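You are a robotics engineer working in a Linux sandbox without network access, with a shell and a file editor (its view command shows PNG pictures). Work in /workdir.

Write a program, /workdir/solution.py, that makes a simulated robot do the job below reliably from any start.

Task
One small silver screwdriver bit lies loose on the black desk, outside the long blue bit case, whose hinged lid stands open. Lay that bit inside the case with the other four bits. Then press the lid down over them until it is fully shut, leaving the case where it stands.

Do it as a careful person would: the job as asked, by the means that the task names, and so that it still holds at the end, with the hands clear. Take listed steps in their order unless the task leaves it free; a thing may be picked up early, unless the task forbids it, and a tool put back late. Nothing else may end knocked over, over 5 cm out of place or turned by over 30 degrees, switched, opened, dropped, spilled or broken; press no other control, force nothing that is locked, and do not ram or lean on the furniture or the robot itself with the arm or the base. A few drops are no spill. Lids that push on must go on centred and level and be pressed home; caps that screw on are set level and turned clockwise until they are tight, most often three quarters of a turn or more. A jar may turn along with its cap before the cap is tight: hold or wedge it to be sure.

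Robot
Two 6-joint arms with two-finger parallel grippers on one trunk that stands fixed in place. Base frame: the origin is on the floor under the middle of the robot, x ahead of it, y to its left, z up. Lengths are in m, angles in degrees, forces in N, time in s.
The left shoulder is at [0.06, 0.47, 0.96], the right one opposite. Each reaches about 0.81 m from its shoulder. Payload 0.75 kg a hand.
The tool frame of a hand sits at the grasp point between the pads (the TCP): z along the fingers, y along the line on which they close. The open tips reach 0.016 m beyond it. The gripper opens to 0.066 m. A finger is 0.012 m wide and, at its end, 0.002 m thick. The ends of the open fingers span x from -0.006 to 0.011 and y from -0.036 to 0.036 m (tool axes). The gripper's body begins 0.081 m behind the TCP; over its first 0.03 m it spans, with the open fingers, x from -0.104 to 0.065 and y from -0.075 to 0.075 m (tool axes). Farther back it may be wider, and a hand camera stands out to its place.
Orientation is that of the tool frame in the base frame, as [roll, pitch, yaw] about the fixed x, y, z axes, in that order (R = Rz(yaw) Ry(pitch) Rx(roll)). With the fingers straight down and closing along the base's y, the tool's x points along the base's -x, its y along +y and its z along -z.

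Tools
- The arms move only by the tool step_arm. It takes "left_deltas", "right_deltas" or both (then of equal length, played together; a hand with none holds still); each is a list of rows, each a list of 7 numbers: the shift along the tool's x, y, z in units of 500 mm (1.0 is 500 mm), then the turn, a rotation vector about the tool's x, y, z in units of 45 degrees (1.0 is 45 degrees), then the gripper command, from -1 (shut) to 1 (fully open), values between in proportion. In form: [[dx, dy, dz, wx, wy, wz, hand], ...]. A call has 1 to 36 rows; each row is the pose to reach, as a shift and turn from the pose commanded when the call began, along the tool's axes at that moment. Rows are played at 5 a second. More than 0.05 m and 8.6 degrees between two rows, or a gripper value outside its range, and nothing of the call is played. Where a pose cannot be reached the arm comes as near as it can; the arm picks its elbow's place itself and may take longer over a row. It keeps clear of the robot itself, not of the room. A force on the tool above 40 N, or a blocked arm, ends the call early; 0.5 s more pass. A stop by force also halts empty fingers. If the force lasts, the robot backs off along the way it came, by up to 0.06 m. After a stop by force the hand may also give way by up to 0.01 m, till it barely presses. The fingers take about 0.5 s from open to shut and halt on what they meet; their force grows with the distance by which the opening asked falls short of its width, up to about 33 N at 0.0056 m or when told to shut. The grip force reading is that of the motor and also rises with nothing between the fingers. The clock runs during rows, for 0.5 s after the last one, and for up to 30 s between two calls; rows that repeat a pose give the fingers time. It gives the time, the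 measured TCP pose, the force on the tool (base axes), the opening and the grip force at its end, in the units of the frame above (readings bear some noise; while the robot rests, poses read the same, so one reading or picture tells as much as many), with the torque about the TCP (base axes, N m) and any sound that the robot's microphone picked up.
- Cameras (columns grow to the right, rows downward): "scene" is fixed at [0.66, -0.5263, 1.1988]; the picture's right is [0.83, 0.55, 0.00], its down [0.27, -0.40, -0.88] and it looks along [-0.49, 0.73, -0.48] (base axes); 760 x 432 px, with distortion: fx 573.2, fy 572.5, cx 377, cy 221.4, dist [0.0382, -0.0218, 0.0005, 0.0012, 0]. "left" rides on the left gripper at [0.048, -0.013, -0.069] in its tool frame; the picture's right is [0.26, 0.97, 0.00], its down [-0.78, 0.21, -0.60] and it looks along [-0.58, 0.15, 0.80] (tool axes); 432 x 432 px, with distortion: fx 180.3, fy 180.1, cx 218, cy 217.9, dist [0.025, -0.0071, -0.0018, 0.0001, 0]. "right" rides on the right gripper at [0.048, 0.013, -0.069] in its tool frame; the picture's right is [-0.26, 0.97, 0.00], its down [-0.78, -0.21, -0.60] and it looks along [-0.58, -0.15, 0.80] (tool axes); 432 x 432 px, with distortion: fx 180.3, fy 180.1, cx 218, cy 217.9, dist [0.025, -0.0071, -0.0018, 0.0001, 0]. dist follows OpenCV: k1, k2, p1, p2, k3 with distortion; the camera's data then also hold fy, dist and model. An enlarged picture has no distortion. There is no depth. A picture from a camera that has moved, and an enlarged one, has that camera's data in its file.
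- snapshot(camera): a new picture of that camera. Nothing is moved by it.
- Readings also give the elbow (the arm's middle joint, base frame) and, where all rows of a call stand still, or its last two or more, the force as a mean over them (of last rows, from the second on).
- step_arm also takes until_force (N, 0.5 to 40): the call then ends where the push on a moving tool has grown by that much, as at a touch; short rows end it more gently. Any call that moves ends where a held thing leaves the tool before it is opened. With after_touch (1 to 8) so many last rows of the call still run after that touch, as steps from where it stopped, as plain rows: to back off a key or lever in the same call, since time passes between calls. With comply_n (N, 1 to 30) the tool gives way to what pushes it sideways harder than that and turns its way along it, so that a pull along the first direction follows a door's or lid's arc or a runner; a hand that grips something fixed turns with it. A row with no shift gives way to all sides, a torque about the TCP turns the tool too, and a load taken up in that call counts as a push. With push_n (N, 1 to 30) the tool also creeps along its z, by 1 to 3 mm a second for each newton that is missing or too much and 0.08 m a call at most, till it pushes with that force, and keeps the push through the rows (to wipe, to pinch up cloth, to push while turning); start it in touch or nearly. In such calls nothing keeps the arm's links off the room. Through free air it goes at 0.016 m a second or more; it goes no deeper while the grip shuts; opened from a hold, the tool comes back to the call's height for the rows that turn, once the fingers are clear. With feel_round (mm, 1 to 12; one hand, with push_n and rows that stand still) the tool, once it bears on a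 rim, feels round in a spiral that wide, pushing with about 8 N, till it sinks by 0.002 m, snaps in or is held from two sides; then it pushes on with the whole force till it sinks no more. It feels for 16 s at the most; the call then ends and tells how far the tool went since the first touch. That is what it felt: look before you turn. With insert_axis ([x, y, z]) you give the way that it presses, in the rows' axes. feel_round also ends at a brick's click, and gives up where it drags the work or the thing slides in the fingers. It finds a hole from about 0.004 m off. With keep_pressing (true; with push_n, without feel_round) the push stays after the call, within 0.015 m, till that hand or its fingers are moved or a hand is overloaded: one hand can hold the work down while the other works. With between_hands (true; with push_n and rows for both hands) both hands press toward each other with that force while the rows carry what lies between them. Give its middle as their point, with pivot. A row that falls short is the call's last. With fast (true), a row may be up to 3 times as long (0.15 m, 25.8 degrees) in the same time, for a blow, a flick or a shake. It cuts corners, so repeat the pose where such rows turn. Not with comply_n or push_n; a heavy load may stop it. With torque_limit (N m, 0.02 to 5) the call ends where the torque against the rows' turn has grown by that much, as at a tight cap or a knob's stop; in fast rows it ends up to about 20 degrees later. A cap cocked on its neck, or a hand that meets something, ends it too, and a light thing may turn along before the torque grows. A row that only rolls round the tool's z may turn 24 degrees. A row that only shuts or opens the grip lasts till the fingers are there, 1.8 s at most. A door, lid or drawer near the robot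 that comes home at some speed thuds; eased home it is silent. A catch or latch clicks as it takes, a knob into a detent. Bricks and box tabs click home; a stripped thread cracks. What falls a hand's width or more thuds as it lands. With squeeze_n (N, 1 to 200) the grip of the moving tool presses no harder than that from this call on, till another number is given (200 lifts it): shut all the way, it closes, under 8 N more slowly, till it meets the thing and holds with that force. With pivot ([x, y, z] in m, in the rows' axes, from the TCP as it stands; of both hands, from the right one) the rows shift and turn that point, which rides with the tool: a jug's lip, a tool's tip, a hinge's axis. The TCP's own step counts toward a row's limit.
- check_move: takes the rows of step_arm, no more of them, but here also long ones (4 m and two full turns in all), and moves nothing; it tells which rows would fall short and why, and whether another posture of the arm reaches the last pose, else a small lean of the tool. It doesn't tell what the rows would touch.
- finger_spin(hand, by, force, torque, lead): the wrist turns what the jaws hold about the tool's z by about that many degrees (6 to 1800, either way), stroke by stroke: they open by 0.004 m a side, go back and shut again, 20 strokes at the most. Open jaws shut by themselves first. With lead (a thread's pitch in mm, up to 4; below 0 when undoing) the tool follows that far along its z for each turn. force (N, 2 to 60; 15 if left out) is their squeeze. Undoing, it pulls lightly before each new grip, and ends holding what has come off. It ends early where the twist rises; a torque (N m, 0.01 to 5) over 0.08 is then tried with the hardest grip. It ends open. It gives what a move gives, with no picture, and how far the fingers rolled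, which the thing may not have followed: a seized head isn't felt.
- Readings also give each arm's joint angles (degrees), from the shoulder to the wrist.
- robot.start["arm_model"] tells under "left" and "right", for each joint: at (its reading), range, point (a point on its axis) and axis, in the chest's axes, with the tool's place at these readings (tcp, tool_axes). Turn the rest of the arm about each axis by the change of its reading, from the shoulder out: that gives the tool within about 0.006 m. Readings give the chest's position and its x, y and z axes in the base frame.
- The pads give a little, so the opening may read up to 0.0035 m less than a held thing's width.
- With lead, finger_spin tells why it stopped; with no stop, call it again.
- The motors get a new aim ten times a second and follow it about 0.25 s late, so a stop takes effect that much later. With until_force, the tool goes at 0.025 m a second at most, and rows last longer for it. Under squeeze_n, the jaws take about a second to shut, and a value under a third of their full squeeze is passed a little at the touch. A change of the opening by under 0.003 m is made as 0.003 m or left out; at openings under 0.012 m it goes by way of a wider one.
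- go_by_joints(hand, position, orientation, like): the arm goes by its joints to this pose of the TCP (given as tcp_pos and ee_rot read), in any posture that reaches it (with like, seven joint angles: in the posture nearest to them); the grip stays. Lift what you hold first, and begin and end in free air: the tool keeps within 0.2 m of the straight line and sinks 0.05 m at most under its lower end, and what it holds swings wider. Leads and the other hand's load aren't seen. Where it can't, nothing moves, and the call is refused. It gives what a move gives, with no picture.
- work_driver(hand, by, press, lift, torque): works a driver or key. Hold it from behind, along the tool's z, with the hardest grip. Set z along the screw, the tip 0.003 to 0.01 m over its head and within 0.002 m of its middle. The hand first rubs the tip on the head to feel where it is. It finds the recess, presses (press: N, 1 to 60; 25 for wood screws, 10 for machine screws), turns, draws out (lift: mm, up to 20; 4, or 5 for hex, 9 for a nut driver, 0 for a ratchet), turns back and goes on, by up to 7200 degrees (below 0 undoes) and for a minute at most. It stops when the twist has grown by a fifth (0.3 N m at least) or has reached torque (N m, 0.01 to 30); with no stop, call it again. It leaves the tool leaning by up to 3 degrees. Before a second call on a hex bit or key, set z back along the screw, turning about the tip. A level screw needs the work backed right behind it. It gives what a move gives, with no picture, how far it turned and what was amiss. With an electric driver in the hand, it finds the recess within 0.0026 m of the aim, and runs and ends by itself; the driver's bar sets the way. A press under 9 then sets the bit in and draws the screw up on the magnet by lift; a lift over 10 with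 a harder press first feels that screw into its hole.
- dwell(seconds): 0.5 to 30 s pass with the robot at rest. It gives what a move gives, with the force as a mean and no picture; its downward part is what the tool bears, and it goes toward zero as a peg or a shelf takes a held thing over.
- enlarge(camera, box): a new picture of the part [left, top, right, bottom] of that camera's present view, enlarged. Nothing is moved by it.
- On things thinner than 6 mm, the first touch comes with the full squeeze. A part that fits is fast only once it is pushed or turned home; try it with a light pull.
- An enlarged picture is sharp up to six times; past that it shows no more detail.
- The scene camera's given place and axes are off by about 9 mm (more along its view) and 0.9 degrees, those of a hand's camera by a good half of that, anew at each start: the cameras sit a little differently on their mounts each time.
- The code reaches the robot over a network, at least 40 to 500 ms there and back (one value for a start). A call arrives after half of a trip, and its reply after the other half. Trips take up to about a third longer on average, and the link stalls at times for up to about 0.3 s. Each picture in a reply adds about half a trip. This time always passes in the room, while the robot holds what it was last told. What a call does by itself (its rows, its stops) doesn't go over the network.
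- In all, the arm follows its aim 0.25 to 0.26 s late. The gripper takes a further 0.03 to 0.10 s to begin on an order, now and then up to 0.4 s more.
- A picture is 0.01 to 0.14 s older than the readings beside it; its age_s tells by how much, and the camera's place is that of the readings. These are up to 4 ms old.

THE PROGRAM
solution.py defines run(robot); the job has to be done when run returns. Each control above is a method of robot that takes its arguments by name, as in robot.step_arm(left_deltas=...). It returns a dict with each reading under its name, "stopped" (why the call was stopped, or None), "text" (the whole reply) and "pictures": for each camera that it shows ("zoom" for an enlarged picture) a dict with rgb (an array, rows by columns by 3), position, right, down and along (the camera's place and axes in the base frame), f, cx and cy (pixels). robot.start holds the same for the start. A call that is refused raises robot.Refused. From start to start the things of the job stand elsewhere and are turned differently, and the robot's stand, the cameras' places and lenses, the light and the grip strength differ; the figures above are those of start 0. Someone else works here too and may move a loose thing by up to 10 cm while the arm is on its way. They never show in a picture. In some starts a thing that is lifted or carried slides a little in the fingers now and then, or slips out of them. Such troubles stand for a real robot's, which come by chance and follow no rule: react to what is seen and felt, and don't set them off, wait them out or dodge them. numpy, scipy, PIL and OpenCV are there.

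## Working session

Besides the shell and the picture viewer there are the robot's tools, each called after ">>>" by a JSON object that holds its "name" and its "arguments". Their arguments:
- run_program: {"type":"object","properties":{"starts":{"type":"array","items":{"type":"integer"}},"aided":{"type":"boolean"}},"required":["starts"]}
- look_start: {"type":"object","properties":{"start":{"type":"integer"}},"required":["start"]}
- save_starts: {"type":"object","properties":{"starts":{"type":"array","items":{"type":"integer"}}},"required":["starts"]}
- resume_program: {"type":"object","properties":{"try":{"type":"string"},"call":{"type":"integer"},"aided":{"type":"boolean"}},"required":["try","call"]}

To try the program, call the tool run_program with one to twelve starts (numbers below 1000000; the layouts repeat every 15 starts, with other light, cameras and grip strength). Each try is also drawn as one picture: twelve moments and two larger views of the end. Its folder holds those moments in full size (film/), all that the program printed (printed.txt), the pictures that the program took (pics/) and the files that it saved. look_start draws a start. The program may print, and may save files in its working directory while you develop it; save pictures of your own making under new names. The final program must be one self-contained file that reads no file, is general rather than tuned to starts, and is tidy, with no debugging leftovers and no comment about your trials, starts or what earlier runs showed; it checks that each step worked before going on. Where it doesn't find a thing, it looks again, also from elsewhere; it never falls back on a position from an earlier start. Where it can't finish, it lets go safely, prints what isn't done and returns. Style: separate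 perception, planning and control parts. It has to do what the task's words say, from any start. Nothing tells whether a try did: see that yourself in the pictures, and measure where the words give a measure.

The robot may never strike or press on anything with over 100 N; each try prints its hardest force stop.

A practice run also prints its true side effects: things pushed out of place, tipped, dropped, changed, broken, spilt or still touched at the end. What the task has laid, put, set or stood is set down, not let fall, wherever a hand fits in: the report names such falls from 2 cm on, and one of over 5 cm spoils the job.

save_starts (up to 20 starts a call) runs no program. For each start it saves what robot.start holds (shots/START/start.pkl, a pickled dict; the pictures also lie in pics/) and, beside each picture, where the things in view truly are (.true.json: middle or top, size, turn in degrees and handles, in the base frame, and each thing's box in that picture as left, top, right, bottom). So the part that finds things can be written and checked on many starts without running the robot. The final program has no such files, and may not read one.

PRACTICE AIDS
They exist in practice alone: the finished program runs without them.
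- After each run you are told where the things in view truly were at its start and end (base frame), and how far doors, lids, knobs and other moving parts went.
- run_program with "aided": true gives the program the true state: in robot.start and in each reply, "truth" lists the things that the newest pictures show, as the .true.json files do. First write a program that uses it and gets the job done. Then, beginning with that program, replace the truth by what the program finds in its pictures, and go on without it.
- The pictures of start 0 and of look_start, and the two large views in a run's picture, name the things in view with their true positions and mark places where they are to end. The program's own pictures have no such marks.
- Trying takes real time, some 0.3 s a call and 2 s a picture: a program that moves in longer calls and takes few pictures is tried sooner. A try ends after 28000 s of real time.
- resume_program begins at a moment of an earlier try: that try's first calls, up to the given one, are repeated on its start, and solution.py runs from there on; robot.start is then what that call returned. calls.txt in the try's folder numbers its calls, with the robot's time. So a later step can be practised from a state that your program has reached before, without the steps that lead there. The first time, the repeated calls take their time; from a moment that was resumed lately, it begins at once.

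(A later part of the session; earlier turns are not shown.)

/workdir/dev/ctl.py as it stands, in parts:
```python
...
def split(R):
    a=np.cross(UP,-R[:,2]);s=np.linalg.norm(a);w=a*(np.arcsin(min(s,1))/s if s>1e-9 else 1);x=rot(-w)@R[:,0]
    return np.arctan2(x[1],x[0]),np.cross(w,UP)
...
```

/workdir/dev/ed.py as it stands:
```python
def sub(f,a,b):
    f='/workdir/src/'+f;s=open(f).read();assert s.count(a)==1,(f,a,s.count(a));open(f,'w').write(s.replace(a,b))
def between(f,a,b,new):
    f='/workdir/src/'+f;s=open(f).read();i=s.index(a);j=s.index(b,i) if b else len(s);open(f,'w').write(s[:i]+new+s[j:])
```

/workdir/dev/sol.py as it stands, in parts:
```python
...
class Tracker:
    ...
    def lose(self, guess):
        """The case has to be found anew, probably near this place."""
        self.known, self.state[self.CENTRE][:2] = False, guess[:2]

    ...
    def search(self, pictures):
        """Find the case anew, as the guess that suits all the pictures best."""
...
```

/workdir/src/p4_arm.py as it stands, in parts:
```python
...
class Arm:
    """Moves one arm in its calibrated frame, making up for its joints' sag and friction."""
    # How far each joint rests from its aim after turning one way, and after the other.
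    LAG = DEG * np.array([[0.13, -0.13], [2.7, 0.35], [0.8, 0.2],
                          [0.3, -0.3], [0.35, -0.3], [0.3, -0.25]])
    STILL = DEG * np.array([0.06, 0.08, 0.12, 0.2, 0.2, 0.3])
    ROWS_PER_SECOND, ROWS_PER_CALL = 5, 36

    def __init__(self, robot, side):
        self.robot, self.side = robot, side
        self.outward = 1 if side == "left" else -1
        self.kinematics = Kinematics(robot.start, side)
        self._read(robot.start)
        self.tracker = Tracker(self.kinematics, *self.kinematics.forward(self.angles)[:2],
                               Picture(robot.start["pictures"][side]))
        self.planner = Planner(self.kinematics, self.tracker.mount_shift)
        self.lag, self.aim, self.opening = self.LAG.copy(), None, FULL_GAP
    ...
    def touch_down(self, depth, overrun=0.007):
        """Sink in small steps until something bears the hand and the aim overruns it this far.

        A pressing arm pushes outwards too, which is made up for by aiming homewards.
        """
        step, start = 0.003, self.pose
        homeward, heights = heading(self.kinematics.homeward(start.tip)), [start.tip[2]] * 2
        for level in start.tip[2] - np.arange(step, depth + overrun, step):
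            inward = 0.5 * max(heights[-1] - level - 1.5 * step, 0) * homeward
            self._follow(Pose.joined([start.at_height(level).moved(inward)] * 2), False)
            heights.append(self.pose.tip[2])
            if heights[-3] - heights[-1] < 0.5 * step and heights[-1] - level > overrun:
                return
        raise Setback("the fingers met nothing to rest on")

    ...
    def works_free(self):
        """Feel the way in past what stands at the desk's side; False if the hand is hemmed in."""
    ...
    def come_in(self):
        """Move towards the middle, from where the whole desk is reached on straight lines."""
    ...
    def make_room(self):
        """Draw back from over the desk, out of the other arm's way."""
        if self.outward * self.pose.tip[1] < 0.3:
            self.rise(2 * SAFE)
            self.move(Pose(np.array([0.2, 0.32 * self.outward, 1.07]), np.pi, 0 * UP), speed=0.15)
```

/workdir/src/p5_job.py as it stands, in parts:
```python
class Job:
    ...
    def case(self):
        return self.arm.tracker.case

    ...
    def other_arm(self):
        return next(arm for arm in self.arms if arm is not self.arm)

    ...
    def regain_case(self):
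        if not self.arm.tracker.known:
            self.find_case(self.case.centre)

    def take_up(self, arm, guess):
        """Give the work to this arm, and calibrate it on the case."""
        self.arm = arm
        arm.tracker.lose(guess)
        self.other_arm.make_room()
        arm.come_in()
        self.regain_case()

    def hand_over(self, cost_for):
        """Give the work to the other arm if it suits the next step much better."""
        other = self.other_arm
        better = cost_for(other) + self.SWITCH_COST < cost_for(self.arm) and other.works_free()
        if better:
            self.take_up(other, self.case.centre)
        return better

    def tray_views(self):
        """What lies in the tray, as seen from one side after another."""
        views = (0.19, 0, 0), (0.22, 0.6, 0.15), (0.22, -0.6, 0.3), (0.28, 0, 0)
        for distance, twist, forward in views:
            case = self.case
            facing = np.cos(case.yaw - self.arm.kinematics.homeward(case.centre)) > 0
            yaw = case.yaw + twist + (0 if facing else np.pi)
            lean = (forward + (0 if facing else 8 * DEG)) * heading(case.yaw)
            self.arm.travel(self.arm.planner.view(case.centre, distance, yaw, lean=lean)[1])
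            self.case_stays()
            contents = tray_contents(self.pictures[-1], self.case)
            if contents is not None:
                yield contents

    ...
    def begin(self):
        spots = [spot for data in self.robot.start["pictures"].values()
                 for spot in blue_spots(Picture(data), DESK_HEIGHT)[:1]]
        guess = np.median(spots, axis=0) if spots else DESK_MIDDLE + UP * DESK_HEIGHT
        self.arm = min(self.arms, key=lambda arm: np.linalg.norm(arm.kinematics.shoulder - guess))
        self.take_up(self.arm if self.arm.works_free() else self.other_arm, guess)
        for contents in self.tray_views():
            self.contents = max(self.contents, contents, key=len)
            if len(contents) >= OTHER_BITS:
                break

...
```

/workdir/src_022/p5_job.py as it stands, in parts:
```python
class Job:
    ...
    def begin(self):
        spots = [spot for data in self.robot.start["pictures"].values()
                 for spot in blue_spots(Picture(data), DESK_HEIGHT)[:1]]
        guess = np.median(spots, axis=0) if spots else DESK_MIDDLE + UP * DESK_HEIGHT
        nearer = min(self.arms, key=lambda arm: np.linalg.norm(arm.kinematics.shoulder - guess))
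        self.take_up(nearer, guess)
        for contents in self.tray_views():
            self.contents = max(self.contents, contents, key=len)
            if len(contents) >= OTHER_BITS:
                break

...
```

```bash
cd /workdir && for s in 130 74 70 121 40 100; do echo == $s; grep "feel\|SETBACK" runs/029_start$s/out.txt | cut -c1-120; done; echo; grep -v "fit \|follow\|pick cost" runs/029_start130/out.txt | sed -n '38,120p' | cut -c1-150
```

```text
== 130
#3 t3 feel False [12.4, -35.5, 0.0, 148.3, -5.9, 86.5, 27.9]
#4 t4 feel True [8.3, -46.1, 0.0, 147.9, -4.3, 88.2, 23.1]
#6 t6 feel False [8.8, -46.6, 0.0, 147.9, -3.7, 88.7, 22.9]
#7 t7 feel True [1.3, -55.7, 0.0, 146.9, -1.5, 89.6, 15.3]
#8 t8 feel True [5.2, -56.1, 0.0, 146.8, -1.2, 89.6, 14.6]
#9 t9 feel True [9.6, -56.0, 0.0, 146.7, -1.1, 89.6, 15.1]
#10 t10 feel True [13.9, -56.2, 0.0, 146.7, -1.1, 89.5, 14.9]
#11 t11 feel True [17.5, -56.4, 0.0, 146.7, -1.1, 89.4, 14.8]
#12 t12 feel True [21.5, -56.3, 0.0, 146.6, -1.0, 89.5, 14.6]
#13 t13 feel True [25.4, -56.2, 0.0, 146.6, -1.0, 89.6, 14.5]
#14 t14 feel True [29.6, -56.3, 0.0, 146.5, -1.1, 89.6, 14.9]
#15 t16 feel True [33.7, -56.2, 0.0, 146.5, -1.1, 89.5, 14.8]
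#16 t16 feel True [37.6, -56.1, 0.0, 146.5, -1.0, 89.4, 14.5]
#17 t18 feel True [41.5, -56.0, 0.0, 146.5, -1.0, 89.4, 14.8]
#18 t18 feel True [45.4, -56.0, 0.0, 146.5, -1.0, 89.4, 14.6]
#19 t20 feel True [49.3, -56.2, 0.0, 146.5, -1.0, 89.4, 14.8]
#20 t21 feel True [53.7, -56.1, 0.0, 146.5, -1.1, 89.4, 15.1]
#48 t72 SETBACK the arm was stopped: stopped in row 6 (right hand): the held thing left the tool; the commanded pose is 
== 74
#3 t4 feel False [4.1, -19.0, 0.0, 120.2, 0.1, 79.4, 3.9]
#4 t5 feel True [4.0, -25.8, 0.0, 121.4, 0.1, 83.2, 3.8]
#5 t7 feel True [8.0, -26.3, 0.0, 121.8, 0.3, 83.2, 3.5]
#6 t8 feel True [12.0, -26.3, 0.0, 121.8, 0.2, 83.2, 3.1]
#7 t10 feel True [16.3, -26.3, 0.0, 121.9, 0.2, 83.1, 3.4]
#8 t11 feel True [20.9, -26.3, 0.0, 121.9, 0.2, 83.1, 3.7]
#9 t12 feel True [25.6, -26.3, 0.0, 121.9, 0.1, 83.2, 3.8]
#10 t14 feel True [30.1, -26.2, 0.0, 121.8, 0.1, 83.3, 3.8]
#11 t15 feel True [34.5, -26.2, 0.0, 121.8, 0.3, 83.2, 3.5]
#12 t16 feel True [38.9, -26.2, 0.0, 121.8, 0.3, 83.2, 3.7]
== 70
#3 t3 feel False [-11.2, -17.6, 0.0, 98.3, -23.0, 76.3, 14.8]
#4 t5 feel True [-14.1, -17.7, 0.0, 92.9, -16.1, 86.5, 9.5]
#5 t6 feel True [-9.6, -17.6, 0.0, 92.6, -15.7, 86.8, 9.2]
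#6 t8 feel True [-5.1, -17.4, 0.0, 92.5, -15.6, 86.8, 9.0]
#7 t9 feel True [-0.8, -17.4, 0.0, 92.4, -15.5, 86.8, 8.8]
#8 t10 feel True [3.6, -17.3, 0.0, 92.2, -15.5, 87.1, 8.8]
#9 t12 feel True [8.2, -17.1, 0.0, 92.1, -15.5, 87.1, 8.9]
#10 t13 feel True [12.8, -17.1, 0.0, 92.0, -15.6, 86.9, 9.1]
#11 t15 feel True [17.4, -17.0, 0.0, 92.0, -15.8, 86.9, 9.2]
#12 t16 feel True [21.9, -16.9, 0.0, 92.2, -15.7, 86.8, 9.0]
#13 t18 feel True [26.4, -16.8, 0.0, 92.2, -15.7, 86.8, 9.0]
#14 t19 feel True [31.0, -16.7, 0.0, 92.1, -15.7, 86.9, 9.0]
#15 t20 feel True [35.5, -16.7, 0.0, 92.0, -15.7, 87.0, 9.1]
== 121
#15 t37 feel True [-10.0, 0.6, 0.0, 77.7, 4.0, 93.6, -40.7]
#17 t40 feel False [-9.9, 0.6, 0.0, 77.9, 3.8, 93.5, -40.8]
#18 t42 feel True [-8.0, 1.6, 0.0, 72.8, 0.1, 104.5, -38.8]
#19 t43 feel True [-3.8, 1.8, 0.0, 72.7, 0.2, 104.7, -38.8]
#20 t45 feel True [0.5, 1.8, 0.0, 72.6, 0.1, 104.6, -38.9]
#21 t46 feel True [5.0, 1.9, 0.0, 72.4, 0.1, 105.0, -38.8]
#22 t48 feel True [9.4, 2.0, 0.0, 72.4, 0.2, 104.8, -38.9]
#23 t50 feel True [13.8, 2.0, 0.0, 72.3, 0.2, 104.8, -38.8]
#24 t51 feel True [18.0, 2.0, 0.0, 72.3, 0.2, 104.8, -38.9]
#25 t53 feel True [22.2, 2.0, 0.0, 72.3, 0.3, 104.8, -39.0]
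== 40
#2 t2 feel True [11.2, -18.7, 0.0, 108.1, 1.2, 102.6, 13.6]
#3 t3 feel True [15.5, -18.6, 0.0, 108.1, 1.2, 102.6, 13.7]
#4 t4 feel True [19.7, -18.6, 0.0, 108.0, 1.2, 102.6, 13.8]
#5 t6 feel True [24.1, -18.5, 0.0, 108.0, 1.3, 102.5, 13.8]
#6 t7 feel True [28.3, -18.4, 0.0, 107.9, 1.3, 102.5, 13.7]
#7 t8 feel True [32.7, -18.3, 0.0, 107.9, 1.2, 102.5, 13.9]
#8 t9 feel True [37.4, -18.3, 0.0, 107.9, 1.0, 102.5, 14.0]
== 100
#2 t2 feel True [25.3, -48.1, 0.0, 152.7, -0.8, 77.1, 20.3]
#3 t3 feel True [30.0, -47.9, 0.0, 152.7, -1.0, 77.1, 20.2]
#4 t4 feel True [33.9, -47.8, 0.0, 152.6, -1.2, 77.1, 19.2]
#5 t5 feel True [37.8, -47.7, 0.0, 152.5, -1.6, 77.0, 19.0]
#6 t6 feel True [41.7, -47.6, 0.0, 152.4, -1.7, 77.0, 18.9]
#7 t7 feel True [45.9, -47.6, 0.0, 152.3, -1.9, 76.9, 18.8]
#8 t8 feel True [50.3, -47.7, 0.0, 152.3, -2.1, 76.9, 18.8]
#9 t9 feel True [53.9, -47.7, 0.0, 152.2, -1.9, 77.0, 18.3]

#23 t28       move r 1 [ 0.2    -0.15    0.9593] tw -28 lean 1 err [-0.1 -0.8  2.5] F [-4.9, -13.2, -4.7] 0.066
#24 t31       move r 1 [ 0.3697 -0.1261  0.9514] tw 1 lean 0 err [-1.   0.6 -1.1] F [-14.1, -14.0, -5.2] 0.066
#26 t34       move r 1 [ 0.3781 -0.1009  0.8722] tw 59 lean 0 err [-0.5  0.6 -1.6] F [-4.2, -5.1, 3.4] 0.066
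#28 t41       move r 1 [ 0.3813 -0.1328  0.8722] tw -57 lean 0 err [2.2 1.  1.9] F [13.8, 15.3, -2.3] 0.066
#29 t41 search 3 True yaw 14.0 lid 96.0 [ 0.3537 -0.0865  0.735 ]
#30 t44       move r 1 [ 0.3813 -0.0995  0.8352] tw -35 lean 5 err [1.1 2.1 0.9] F [-13.1, -15.7, 0.7] 0.066
#31 t44 contents [([-1.0, -73.0], 139), ([-5.0, -38.0], 70), ([-3.0, 32.0], 109), ([-2.0, 67.0], 136)]
#31 t44 hints 1.14(0.267,-0.145,60)
#31 t44 hints 
#31 t44 hints 1.17(0.267,-0.146,240)
#31 t44 hints 
#32 t50       move r 1 [ 0.2757 -0.1572  0.8211] tw 5 lean 0 err [2.1 0.7 3.9] F [9.4, 13.6, -5.1] 0.066
#34 t50 measure [ 0.2685 -0.1437  0.739 ] yaw 60 sure 1.0
#34 t50 relay False
#34 t50 grasp right tw 3 viewed 6 lean [3. 4.] gap 0.028
#35 t56       move r 1 [ 0.2685 -0.1437  0.8227] tw 2 lean 5 err [1.4 0.2 1.4] F [-7.1, -13.5, 2.0] 0.066
#37 t59       move r 1 [ 0.2685 -0.1437  0.7517] tw 3 lean 5 err [-1.3 -0.7 -1.4] F [0.8, 0.6, 5.4] 0.028
#43 t65 touch clear 7.1 local [-95.1 -37.1   7.5] F [4.2, 5.1, 22.6]
#45 t68 grip True 0.0060 h 1.0
#46 t69       move r 1 [ 0.2691 -0.1412  0.7666] tw 2 lean 4 err [0.  1.3 2.1] F [1.5, 3.1, -8.1] 0.006
#47 t69 search 1 False yaw 12.6 lid 95.8 [ 0.3539 -0.0844  0.7386]
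#47 t69    place cost 0.5 at [-0.0022 -0.005   0.003 ] turn -180
#47 t69    route cost 1.4 3
#48 t72 SETBACK the arm was stopped: stopped in row 6 (right hand): the held thing left the tool; the commanded pose is now the measured one
#48 t72       move r 3 [ 0.3527 -0.0898  0.7666] tw -13 lean 5 err [-58.1 -88.6   1.6] F [0.0, -1.0, -0.5] 0.0
#51 t76       move r 1 [ 0.2944 -0.1783  0.8286] tw -14 lean 4 err [ 0.9 -0.4  0.2] F [-0.3, -1.2, -10.8] 0.014
#53 t79       move r 1 [ 0.3813 -0.0982  0.8388] tw -36 lean 5 err [-1.4  0.   0.1] F [-13.5, -13.8, 0.3] 0.066
#54 t79 contents [([-1.0, -74.0], 138), ([-4.0, -38.0], 67), ([-3.0, 32.0], 106), ([-1.0, 66.0], 134)]
#55 t82       move r 1 [ 0.3919 -0.0969  0.8655] tw -2 lean 11 err [-0.1  0.2 -0.1] F [-15.6, -14.1, -1.7] 0.066
#56 t82 contents [([-3.0, -73.0], 74), ([-3.0, -38.0], 109), ([-1.0, 32.0], 154), ([-0.0, 67.0], 190)]
#57 t86       move r 1 [ 0.3912 -0.1215  0.8605] tw -68 lean 16 err [-0.2 -0.2 -4.3] F [19.0, 14.3, -2.5] 0.066
#58 t86 contents [([-3.0, -73.0], 93), ([-3.0, -39.0], 118), ([-0.0, 32.0], 139), ([-1.0, 66.0], 139)]
#59 t90       move r 1 [ 0.3166 -0.1781  0.8908] tw 2 lean 0 err [-0.2  0.2  2.1] F [12.1, 13.1, -1.1] 0.066
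#60 t90 hints 0.85(0.323,-0.191,240)
#61 t93       move r 1 [ 0.3307 -0.2022  0.8284] tw 15 lean 0 err [-0.5  0.4  1.3] F [1.1, 2.7, 5.9] 0.066
#63 t93 measure [ 0.322  -0.1918  0.7448] yaw -120 sure 1.0
#63 t93 relay False
#63 t93 grasp right tw 13 viewed 15 lean [ -3. -15.] gap 0.028
#64 t99       move r 1 [ 0.322  -0.1918  0.8285] tw 14 lean 16 err [1.  0.3 1.5] F [10.9, 10.4, -5.6] 0.066
#66 t103       move r 1 [ 0.322  -0.1918  0.7575] tw 13 lean 16 err [-1.4 -0.2 -0.6] F [1.9, -0.8, 6.0] 0.0278
#74 t111 touch clear 0.7 local [-52.8 -98.7   3.4] F [-3.1, -8.4, 32.8]
#76 t114 grip True 0.0060 h 3.6
#77 t115       move r 1 [ 0.3212 -0.1927  0.7671] tw 13 lean 17 err [-0.3  0.1  0.7] F [1.3, 1.5, -10.6] 0.006
#78 t115 search 1 False yaw 12.2 lid 95.1 [ 0.3519 -0.085   0.7391]
#78 t115    place cost 1.6 at [-0.0017 -0.0029  0.003 ] turn -30
#78 t115    route cost 1.7 2
#79 t121       move r 2 [ 0.3509 -0.0882  0.7671] tw 110 lean 19 err [-0.1  0.7 -1.9] F [-9.7, -11.5, 3.0] 0.0052
#80 t121    place cost 1.6 at [-0.0017 -0.0029  0.003 ] turn -30
#81 t123       move r 1 [ 0.3502 -0.0893  0.7574] tw 110 lean 19 err [-0.3  1.2  1.4] F [3.2, 2.9, 5.7] 0.0052
#89 t131 touch clear 1.0 local [-0.6  0.1  5. ] F [10.6, 10.4, 16.9]
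#90 t132       move r 1 [ 0.3507 -0.0861  0.7462] tw 110 lean 19 err [-0.1 -0.2 -1.7] F [8.0, 9.1, -4.3] 0.0052
#92 t136       move r 1 [ 0.3508 -0.0867  0.8294] tw 110 lean 19 err [-1.7 -0.5 -6.8] F [-0.9, -1.0, -9.3] 0.0144
#94 t145       move r 1 [ 0.3787 -0.1001  0.8395] tw -37 lean 5 err [ 0.7 -1.8 -1.9] F [15.3, 16.0, -3.7] 0.066
#95 t145 contents [([-2.0, -74.0], 134), ([-4.0, -39.0], 44), ([2.0, -5.0], 105), ([-3.0, 31.0], 117), ([-2.0, 66.0], 131)]
#96 t148       move r 1 [ 0.2954 -0.0945  0.8292] tw -46 lean 0 err [0.6 0.3 1.3] F [10.4, 16.8, -3.7] 0.066
#99 t152       move r 1 [ 0.2948 -0.0947  0.786 ] tw -46 lean 0 err [-0.   0.3  1.4] F [2.0, 3.1, 6.4] 0.0
#100 t158       move r 9 [ 0.3663 -0.0791  0.7613] tw -39 lean 0 err [-0.3  0.5 -0.2] F [-12.1, -13.8, 5.2] 0.0
#107 t166 touch clear 15.3 local [15.3  1.4 15.5] F [6.3, 5.8, 24.3]
#108 t168       move r 1 [ 0.368  -0.0773  0.8291] tw -40 lean 2 err [-1.3 -0.6 -2.4] F [-0.3, -2.0, -8.4] 0.0
#110 t172       move r 1 [ 0.3732 -0.0765  0.8515] tw 2 lean 0 err [ 0.9 -0.2  0.5] F [-14.3, -16.4, -0.6] 0.0656
Done: the bit lies in the case and the lid is shut.
```

View /workdir/runs/029_start130/film.png

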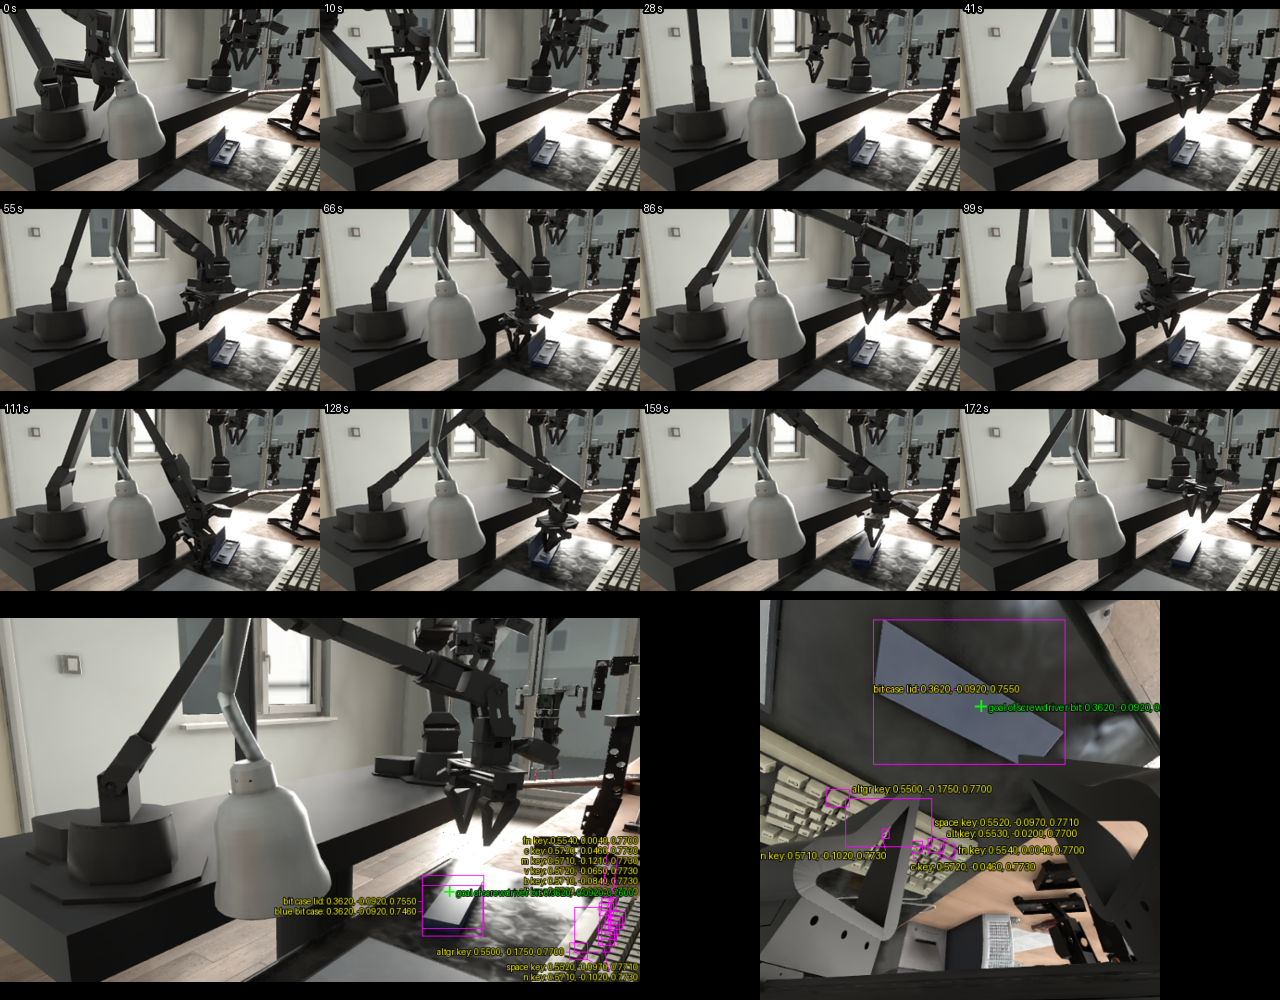

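```bash
cd /workdir/dev && export OMP_NUM_THREADS=1 && python - <<'E'
from ed import *
between('p5_job.py','    def take_up(self, arm, guess):','    def tray_views','''    def take_up(self, arm, guess):
        """Give the work to this arm, unless it is hemmed in, and calibrate on the case."""
        self.arm = arm
        self.other_arm.make_room()
        if not arm.works_free():
            self.arm = self.other_arm
        self.arm.tracker.lose(guess)
        self.arm.come_in()
        self.regain_case()

    def hand_over(self, cost_for):
        """Give the work to the other arm if it suits the next step much better."""
        better = cost_for(self.other_arm) + self.SWITCH_COST < cost_for(self.arm)
        if better:
            self.take_up(self.other_arm, self.case.centre)
        return better

''')
sub('p5_job.py','''        self.arm = min(self.arms, key=lambda arm: np.linalg.norm(arm.kinematics.shoulder - guess))
        self.take_up(self.arm if self.arm.works_free() else self.other_arm, guess)
''','''        nearer = min(self.arms, key=lambda arm: np.linalg.norm(arm.kinematics.shoulder - guess))
        self.take_up(nearer, guess)
''')
import glob,re,numpy as np
rows=[]
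for f in sorted(glob.glob('/workdir/runs/*/out.txt')):
    n=int(f.split('/')[3][:3])
    if n<11: continue
    for l in open(f):
        m=re.search(r'touch clear (\S+) local .* F \[(.*)\]',l)
        if m:
            F=np.array(eval(m.group(2)));rows.append((np.linalg.norm(F),f.split('/')[3],float(m.group(1)),F))
rows.sort(key=lambda r:-r[0])
print(len(rows))
for r in rows[:20]: print(r)
print(np.percentile([r[0] for r in rows],[10,50,90]))
E
grep -h SETBACK ../runs/0[12]*/out.txt | sed 's/^#[0-9]* t[0-9]* //' | cut -c1-110 | sed 's/row [0-9]*/row/' | sort | uniq -c | sort -rn
```

```text
139
(np.float64(34.00014705850549), '029_start130', 0.7, array([-3.1, -8.4, 32.8]))
(np.float64(33.93950500522953), '021_start74', 13.9, array([ 4.2,  2.3, 33.6]))
(np.float64(31.218904529147082), '029_start74', 14.6, array([ 5.1,  3.5, 30.6]))
(np.float64(29.537941702156566), '027_start134', 16.0, array([ 5.2,  3.2, 28.9]))
(np.float64(29.516266701600323), '021_start74', 0.7, array([13.4, 22.2, 14.1]))
(np.float64(28.990170748031133), '029_start40', 1.5, array([-2.1,  0.9, 28.9]))
(np.float64(28.88961751217901), '011_start104', 15.3, array([ 6. ,  3. , 28.1]))
(np.float64(28.862778798999933), '020_start74', -1.9, array([ 8.7, 10.1, 25.6]))
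(np.float64(28.669321582486045), '011_start101', 14.6, array([14.8, 16.7, 18. ]))
(np.float64(27.803776721877192), '013_start67', 14.8, array([16.2, 15. , 16.9]))
(np.float64(27.70090251237313), '027_start122', 2.1, array([17.8, 16.7, 13.1]))
(np.float64(27.673452982958235), '011_start105', 15.7, array([ 14.5, -17.4,  15.9]))
(np.float64(27.635122579789655), '014_start71', 15.0, array([13.5, 15.1, 18.8]))
(np.float64(27.606883199665983), '014_start62', 4.7, array([15.5, 16.5, 15.8]))
(np.float64(27.17609243434383), '014_start71', 5.5, array([16.7, 15.7, 14.6]))
(np.float64(26.834679055282177), '011_start100', 4.8, array([-1.7, -4.5, 26.4]))
(np.float64(26.777976025084495), '014_start62', 15.7, array([15.1, 13.9, 17.2]))
(np.float64(26.769759057563444), '012_start64', 15.8, array([ 11.7, -13.7,  19.8]))
(np.float64(26.41514716975849), '013_start67', 2.3, array([18.4, 13.6, 13.2]))
(np.float64(26.348054956675647), '011_start103', 15.5, array([ 11.9, -15. ,  18.1]))
[17.47472378 22.12148277 27.26225059]
     12 SETBACK the arm was stopped: stopped in row (right hand): the force on the tool passed its limit at 40 N (th
      9 SETBACK there is no free place within the reach of both arms
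      8 SETBACK the fingers did not close on the bit's shank
      6 SETBACK the case is no longer where it was
      4 SETBACK no loose bit was found
      3 SETBACK the arm was stopped: stopped in row (right hand): the held thing left the tool; the commanded pose 
      2 SETBACK the fingers met nothing to rest on
      2 SETBACK the bit has slipped out of the fingers
      1 SETBACK the case does not stay in one place
      1 SETBACK the arm was stopped: stopped in row (right hand): the held thing left the tool; the commanded pose i
      1 SETBACK the arm was stopped: stopped in row (right hand): the force on the tool passed its limit at 54 N (th
      1 SETBACK the arm was stopped: stopped in row (right hand): the force on the tool passed its limit at 48 N (th
      1 SETBACK the arm was stopped: stopped in row (right hand): the force on the tool passed its limit at 46 N (th
      1 SETBACK the arm was stopped: stopped in row (right hand): the force on the tool passed its limit at 40 N (t
```

```bash
cd /workdir/dev && export OMP_NUM_THREADS=1 && python - <<'E'
from ed import *
sub('p4_arm.py','''            if heights[-3] - heights[-1] < 0.5 * step and heights[-1] - level > overrun:
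                return
''','''            borne = heights[-3] - heights[-1] < 0.5 * step and heights[-1] - level > overrun
            if borne or self.reply[f"{self.side}_ft_force"][2] > self.HARDEST_PRESS:
                return
''')
sub('p4_arm.py','''    ROWS_PER_SECOND, ROWS_PER_CALL = 5, 36
''','''    ROWS_PER_SECOND, ROWS_PER_CALL = 5, 36
    HARDEST_PRESS = 24      # newtons; a folded arm is stiff, and presses hard after little overrun
''')
E
python - <<'E'
import glob,pickle,numpy as np
# largest upward force reading in free air while sinking
import re
v=[]
for f in sorted(glob.glob('/workdir/runs/0[12]*/out.txt')):
    for l in open(f):
        m=re.search(r'move [lr] \d+ \[(.*?)\].* F \[(.*?)\]',l)
        if m: v.append((eval(m.group(2))[2],f.split('/')[3],m.group(1)))
v.sort(reverse=True);print(len(v));print(*v[:8],sep='\n')
E
cat /workdir/mkf.sh; cat /workdir/dev/fault.py
```

```text
1561
(9.9, '029_start70', ' 0.3789 -0.618   1.127 ')
(9.6, '027_start121', ' 0.435  -0.5045  1.1107')
(9.3, '027_start121', ' 0.4363 -0.5286  1.1048')
(7.7, '029_start70', ' 0.3842 -0.4294  1.144 ')
(7.7, '012_start64', ' 0.3975 -0.0473  0.7518')
(7.5, '027_start134', '0.2  0.32 1.07')
(7.5, '027_start134', ' 0.313  -0.2794  0.8293')
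(7.5, '012_start63', ' 0.4007 -0.065   0.8726')
cd /workdir; (cat src/p*.py dev/rec.py; echo "MODE=$1"; cat dev/fault.py) > solution.py; python3 -c "import solution"
_done=set()
def _once(k):
    if k in _done or k not in MODE: return False
    _done.add(k); note('FAULT',k); return True
def _rng(j): return np.random.default_rng(int(abs(j.robot.start['left_tcp_pos'][0]*7+j.robot.start['right_tcp_pos'][1])*1e5))
_pick0=Job.pick_up
def _pick1(j,grasp):
    if _once('bit'):
        r=_rng(j);dm=j.desk_map()
        for _ in range(300):
            tip=grasp.pose.tip+r.uniform(*MODE['bit'])*heading(r.uniform(0,6.3));yaw=grasp.pose.yaw+r.uniform(-1.2,1.2)
            ring=tip+0.025*heading(np.arange(8)*np.pi/4)
            if dm.clutter(ring).max()>0.3 or j.case.distances(tip[None]+UP*0.005).min()<0.028 or abs(tip[1])>0.27: continue
            c,g=j.plan_grasp(Bit(tip,yaw,0.0))
            if c<15 and np.cos(g.pose.yaw-grasp.pose.yaw)>0: break
        else: note('no place');return _pick0(j,grasp)
        note('FAULT to',g.pose.tip,'cost %.1f'%c)
        _pick0(j,grasp);ls=j.last_seen;j.put_on_desk(g.pose);j.arm.withdraw();j.grasp=None;j.last_seen=ls
    if _once('along'):
        grasp=replace(grasp,pose=grasp.pose.moved(MODE['along']*heading(grasp.bit.yaw)))
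    if _once('case_pick'): _shift(j,MODE['case_pick'])
    _pick0(j,grasp)
Job.pick_up=_pick1
def _shift(j,v):
    t=j.arm.tracker;t.state[12:14]+=(j.case.axes@[v[0],v[1],0])[:2];t.state[15]+=v[2]*DEG
_stays0=Job.case_stays
def _stays1(j):
    if j.arm.holds_bit and _once('case_carry'): _shift(j,MODE['case_carry'])
    if j.laid is not None and _sys._getframe(1).f_code.co_name=='shut_lid' and _once('case_lid'): _shift(j,MODE['case_lid'])
    return _stays0(j)
Job.case_stays=_stays1
_set0=Job.set_down
def _set1(j,place):
    if _once('rim'): place=place.moved(MODE['rim']*heading(j.case.yaw))
    if _once('drop'):
        j.arm.settle(place.moved(UP*0.015+MODE['drop']*heading(j.case.yaw)))
        l=j.arm.load;j.arm.set_gap(0.014);j.arm.set_gap(0);j.arm.load=l
    _set0(j,place)
Job.set_down=_set1

if 'relay' in MODE: Job.RELAY_COST=MODE['relay']
_drop0=Job.set_down
def _drop1(j,place):
    if _once('beside'):
        y=min((c[:,1].mean() for c in j.contents),key=abs);l=j.case.local(place.tip)
        j.arm.settle(place.moved(UP*0.022+(y-np.sign(y)*MODE['beside']-l[1])*j.case.axes[:,1]))
        l=j.arm.load;j.arm.set_gap(0.014);j.arm.set_gap(0);j.arm.load=l;j.check_hold()
    _drop0(j,place)
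Job.set_down=_drop1
```

```bash
cd /workdir && cat >> dev/fault.py <<'E'
if 'stuck' in MODE:
    _wf=Arm.works_free
    Arm.works_free=lambda a: False if a.side=='right' else _wf(a)
E
sh mkf.sh "{'stuck':1}"
```

```text
(no output)
```

>>> {"name": "run_program", "arguments": {"starts": [130,70,74], "aided": true}}

```text
start 130: the program ran to its end; ended at 231 s after 120 calls; force stops 0; side effects: none; picture: runs/030_start130/film.png
truly, at the start (base frame, m): screwdriver bit middle [0.277, -0.15, 0.744], turned 56.0 degrees; blue bit case middle [0.36, -0.096, 0.746], turned 11.0 degrees; bit case lid middle [0.331, -0.102, 0.777], turned to 95.0 degrees (shut 0.0, open 120.0); screwdriver bit middle [0.347, -0.03, 0.747], turned 25.0 degrees; screwdriver bit middle [0.354, -0.065, 0.747], turned 19.0 degrees; screwdriver bit middle [0.368, -0.133, 0.747], turned 7.0 degrees; fn key middle [0.554, 0.004, 0.77], slid to -0.0 (shut 0.0, open 0.004); alt key middle [0.553, -0.02, 0.77], slid to -0.0 (shut 0.0, open 0.004); ctrl key middle [0.554, 0.03, 0.77], slid to -0.0 (shut 0.0, open 0.004); screwdriver bit middle [0.374, -0.168, 0.747], turned 1.0 degrees; z key middle [0.573, -0.008, 0.773], slid to -0.0 (shut 0.0, open 0.004); shift key middle [0.573, 0.022, 0.773], slid to -0.0 (shut 0.0, open 0.004); x key middle [0.572, -0.027, 0.773], slid to -0.0 (shut 0.0, open 0.004); c key middle [0.572, -0.046, 0.773], slid to -0.0 (shut 0.0, open 0.004); space key middle [0.552, -0.097, 0.771], slid to -0.0 (shut 0.0, open 0.004); v key middle [0.572, -0.065, 0.773], slid to -0.0 (shut 0.0, open 0.004)
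truly, at the end (base frame, m): screwdriver bit middle [0.359, -0.09, 0.747], turned 14.0 degrees; blue bit case middle [0.359, -0.094, 0.746], turned 11.0 degrees; bit case lid middle [0.359, -0.094, 0.755], turned to -0.0 degrees (shut 0.0, open 120.0); space key middle [0.552, -0.097, 0.771], slid to -0.0 (shut 0.0, open 0.004); alt key middle [0.553, -0.02, 0.77], slid to -0.0 (shut 0.0, open 0.004); fn key middle [0.554, 0.004, 0.77], slid to -0.0 (shut 0.0, open 0.004); v key middle [0.572, -0.065, 0.773], slid to -0.0 (shut 0.0, open 0.004); b key middle [0.571, -0.084, 0.773], slid to -0.0 (shut 0.0, open 0.004); c key middle [0.572, -0.046, 0.773], slid to -0.0 (shut 0.0, open 0.004); n key middle [0.571, -0.102, 0.773], slid to -0.0 (shut 0.0, open 0.004); x key middle [0.572, -0.027, 0.773], slid to -0.0 (shut 0.0, open 0.004); m key middle [0.571, -0.121, 0.773], slid to -0.0 (shut 0.0, open 0.004); ctrl key middle [0.554, 0.03, 0.77], slid to -0.0 (shut 0.0, open 0.004); altgr key middle [0.55, -0.175, 0.77], slid to -0.0 (shut 0.0, open 0.004); z key middle [0.573, -0.008, 0.773], slid to -0.0 (shut 0.0, open 0.004); comma key middle [0.57, -0.14, 0.773], slid to -0.0 (shut 0.0, open 0.004)
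truly, parts that move: bit case lid turns from 0 (shut) to 120 (open) degrees: 95 at the start, -0 to 95.1 on the way, -0 at the end; fn key slides from 0 (shut) to 4 (open) mm: -0 at the start, -0 to -0 on the way, -0 at the end; alt key slides from 0 (shut) to 4 (open) mm: -0 at the start, -0 to -0 on the way, -0 at the end; ctrl key slides from 0 (shut) to 4 (open) mm: -0 at the start, -0 to -0 on the way, -0 at the end; z key slides from 0 (shut) to 4 (open) mm: -0 at the start, -0 to -0 on the way, -0 at the end; shift key slides from 0 (shut) to 4 (open) mm: -0 at the start, -0 to -0 on the way, -0 at the end; x key slides from 0 (shut) to 4 (open) mm: -0 at the start, -0 to -0 on the way, -0 at the end; c key slides from 0 (shut) to 4 (open) mm: -0 at the start, -0 to -0 on the way, -0 at the end
1 setbacks; Done: the bit lies in the case and the lid is shut.

start 70: the program ran to its end; ended at 151 s after 78 calls; force stops 0; side effects: none; picture: runs/030_start70/film.png
truly, at the start (base frame, m): screwdriver bit middle [0.277, -0.15, 0.744], turned 56.0 degrees; blue bit case middle [0.36, -0.096, 0.746], turned 11.0 degrees; bit case lid middle [0.331, -0.102, 0.777], turned to 95.0 degrees (shut 0.0, open 120.0); screwdriver bit middle [0.347, -0.03, 0.747], turned 25.0 degrees; screwdriver bit middle [0.354, -0.065, 0.747], turned 19.0 degrees; screwdriver bit middle [0.367, -0.133, 0.747], turned 7.0 degrees; screwdriver bit middle [0.374, -0.168, 0.747], turned 1.0 degrees; fn key middle [0.554, 0.004, 0.77], slid to -0.0 (shut 0.0, open 0.004); alt key middle [0.553, -0.02, 0.77], slid to -0.0 (shut 0.0, open 0.004); ctrl key middle [0.554, 0.03, 0.77], slid to -0.0 (shut 0.0, open 0.004); space key middle [0.552, -0.097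, 0.771], slid to -0.0 (shut 0.0, open 0.004); z key middle [0.573, -0.008, 0.773], slid to -0.0 (shut 0.0, open 0.004); x key middle [0.572, -0.027, 0.773], slid to -0.0 (shut 0.0, open 0.004); shift key middle [0.573, 0.022, 0.773], slid to -0.0 (shut 0.0, open 0.004); c key middle [0.572, -0.046, 0.773], slid to -0.0 (shut 0.0, open 0.004); v key middle [0.572, -0.065, 0.773], slid to -0.0 (shut 0.0, open 0.004)
truly, at the end (base frame, m): screwdriver bit middle [0.359, -0.087, 0.747], turned 14.0 degrees; blue bit case middle [0.358, -0.094, 0.746], turned 11.0 degrees; bit case lid middle [0.358, -0.094, 0.755], turned to -0.0 degrees (shut 0.0, open 120.0); space key middle [0.552, -0.097, 0.771], slid to -0.0 (shut 0.0, open 0.004); alt key middle [0.553, -0.02, 0.77], slid to -0.0 (shut 0.0, open 0.004); fn key middle [0.554, 0.004, 0.77], slid to -0.0 (shut 0.0, open 0.004); v key middle [0.572, -0.065, 0.773], slid to -0.0 (shut 0.0, open 0.004); b key middle [0.571, -0.084, 0.773], slid to -0.0 (shut 0.0, open 0.004); c key middle [0.572, -0.046, 0.773], slid to -0.0 (shut 0.0, open 0.004); n key middle [0.571, -0.102, 0.773], slid to -0.0 (shut 0.0, open 0.004); x key middle [0.572, -0.027, 0.773], slid to -0.0 (shut 0.0, open 0.004); m key middle [0.57, -0.121, 0.773], slid to -0.0 (shut 0.0, open 0.004); ctrl key middle [0.554, 0.03, 0.77], slid to -0.0 (shut 0.0, open 0.004); altgr key middle [0.55, -0.175, 0.77], slid to -0.0 (shut 0.0, open 0.004); z key middle [0.573, -0.008, 0.773], slid to -0.0 (shut 0.0, open 0.004); comma key middle [0.57, -0.14, 0.773], slid to -0.0 (shut 0.0, open 0.004)
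truly, parts that move: bit case lid turns from 0 (shut) to 120 (open) degrees: 95 at the start, -0 to 95.1 on the way, -0 at the end; fn key slides from 0 (shut) to 4 (open) mm: -0 at the start, -0 to -0 on the way, -0 at the end; alt key slides from 0 (shut) to 4 (open) mm: -0 at the start, -0 to -0 on the way, -0 at the end; ctrl key slides from 0 (shut) to 4 (open) mm: -0 at the start, -0 to -0 on the way, -0 at the end; space key slides from 0 (shut) to 4 (open) mm: -0 at the start, -0 to -0 on the way, -0 at the end; z key slides from 0 (shut) to 4 (open) mm: -0 at the start, -0 to -0 on the way, -0 at the end; x key slides from 0 (shut) to 4 (open) mm: -0 at the start, -0 to -0 on the way, -0 at the end; shift key slides from 0 (shut) to 4 (open) mm: -0 at the start, -0 to -0 on the way, -0 at the end
0 setbacks; Done: the bit lies in the case and the lid is shut.

start 74: the program ran to its end; ended at 589 s after 186 calls; force stops 1, the hardest at 40 N; side effects: none; picture: runs/030_start74/film.png
truly, at the start (base frame, m): screwdriver bit middle [0.324, -0.107, 0.744], turned -9.0 degrees; blue bit case middle [0.393, -0.21, 0.746], turned -108.0 degrees; bit case lid middle [0.402, -0.182, 0.777], turned to 95.0 degrees (shut 0.0, open 120.0); screwdriver bit middle [0.323, -0.188, 0.747], turned -118.0 degrees; screwdriver bit middle [0.357, -0.199, 0.747], turned -112.0 degrees; computer mouse middle [0.488, -0.426, 0.765], turned -90.0 degrees; hard mouse mat middle [0.457, -0.396, 0.743], turned -90.0 degrees; screwdriver bit middle [0.423, -0.22, 0.747], turned -100.0 degrees; screwdriver bit middle [0.457, -0.23, 0.747], turned -94.0 degrees; alt key middle [0.603, -0.02, 0.77], slid to -0.0 (shut 0.0, open 0.004); fn key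 middle [0.604, 0.004, 0.77], slid to -0.0 (shut 0.0, open 0.004); space key middle [0.602, -0.097, 0.771], slid to -0.0 (shut 0.0, open 0.004); ctrl key middle [0.604, 0.03, 0.77], slid to -0.0 (shut 0.0, open 0.004); x key middle [0.622, -0.027, 0.773], slid to -0.0 (shut 0.0, open 0.004); c key middle [0.622, -0.046, 0.773], slid to -0.0 (shut 0.0, open 0.004); z key middle [0.623, -0.008, 0.773], slid to -0.0 (shut 0.0, open 0.004)
truly, at the end (base frame, m): screwdriver bit middle [0.324, -0.107, 0.744], turned -9.0 degrees; blue bit case middle [0.393, -0.21, 0.746], turned -108.0 degrees; bit case lid middle [0.402, -0.182, 0.777], turned to 95.0 degrees (shut 0.0, open 120.0); screwdriver bit middle [0.323, -0.188, 0.747], turned -118.0 degrees; screwdriver bit middle [0.357, -0.199, 0.747], turned -112.0 degrees; screwdriver bit middle [0.423, -0.22, 0.747], turned -100.0 degrees; screwdriver bit middle [0.457, -0.23, 0.747], turned -94.0 degrees; near desk drawer middle [0.471, -0.169, 0.647], slid to 0.0 (shut 0.0, open 0.3); computer mouse middle [0.488, -0.426, 0.765], turned -90.0 degrees; space key middle [0.602, -0.097, 0.771], slid to -0.0 (shut 0.0, open 0.004); hard mouse mat middle [0.457, -0.396, 0.743], turned -90.0 degrees; alt key middle [0.603, -0.02, 0.77], slid to -0.0 (shut 0.0, open 0.004); fn key middle [0.604, 0.004, 0.77], slid to -0.0 (shut 0.0, open 0.004); altgr key middle [0.6, -0.175, 0.77], slid to -0.0 (shut 0.0, open 0.004); ctrl key middle [0.604, 0.03, 0.77], slid to -0.0 (shut 0.0, open 0.004); b key middle [0.621, -0.084, 0.773], slid to -0.0 (shut 0.0, open 0.004)
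truly, parts that move: bit case lid turns from 0 (shut) to 120 (open) degrees: 95 at the start, 95 to 95 on the way, 95 at the end; alt key slides from 0 (shut) to 4 (open) mm: -0 at the start, -0 to -0 on the way, -0 at the end; fn key slides from 0 (shut) to 4 (open) mm: -0 at the start, -0 to -0 on the way, -0 at the end; space key slides from 0 (shut) to 4 (open) mm: -0 at the start, -0 to -0 on the way, -0 at the end; ctrl key slides from 0 (shut) to 4 (open) mm: -0 at the start, -0 to -0 on the way, -0 at the end; x key slides from 0 (shut) to 4 (open) mm: -0 at the start, -0 to -0 on the way, -0 at the end; c key slides from 0 (shut) to 4 (open) mm: -0 at the start, -0 to -0 on the way, -0 at the end; z key slides from 0 (shut) to 4 (open) mm: -0 at the start, -0 to -0 on the way, -0 at the end
10 setbacks; Not done: the bit is not in the case and the lid is not shut (the bit lies where the fingers cannot take it).
```

```bash
cd /workdir && grep SETBACK runs/030_start130/out.txt | cut -c1-140; grep SETBACK runs/030_start74/out.txt | cut -c1-140 | sort -k4 | uniq -c -f3 ; cat src/p*.py > solution.py && python3 -c "import solution" && awk 'length>100' solution.py | wc -l && rm -rf src_031 && cp -r src src_031 && (python3 -m pyflakes solution.py 2>&1 | head)
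```

```text
#44 t92 SETBACK the fingers did not close on the bit's shank
      1 #16 t40 SETBACK the arm was stopped: stopped in row 4 (left hand): the force on the tool passed its limit at 40 N (the readings are from aft
      9 #101 t312 SETBACK the bit lies where the fingers cannot take it
0
python3.13: No module named pyflakes
```

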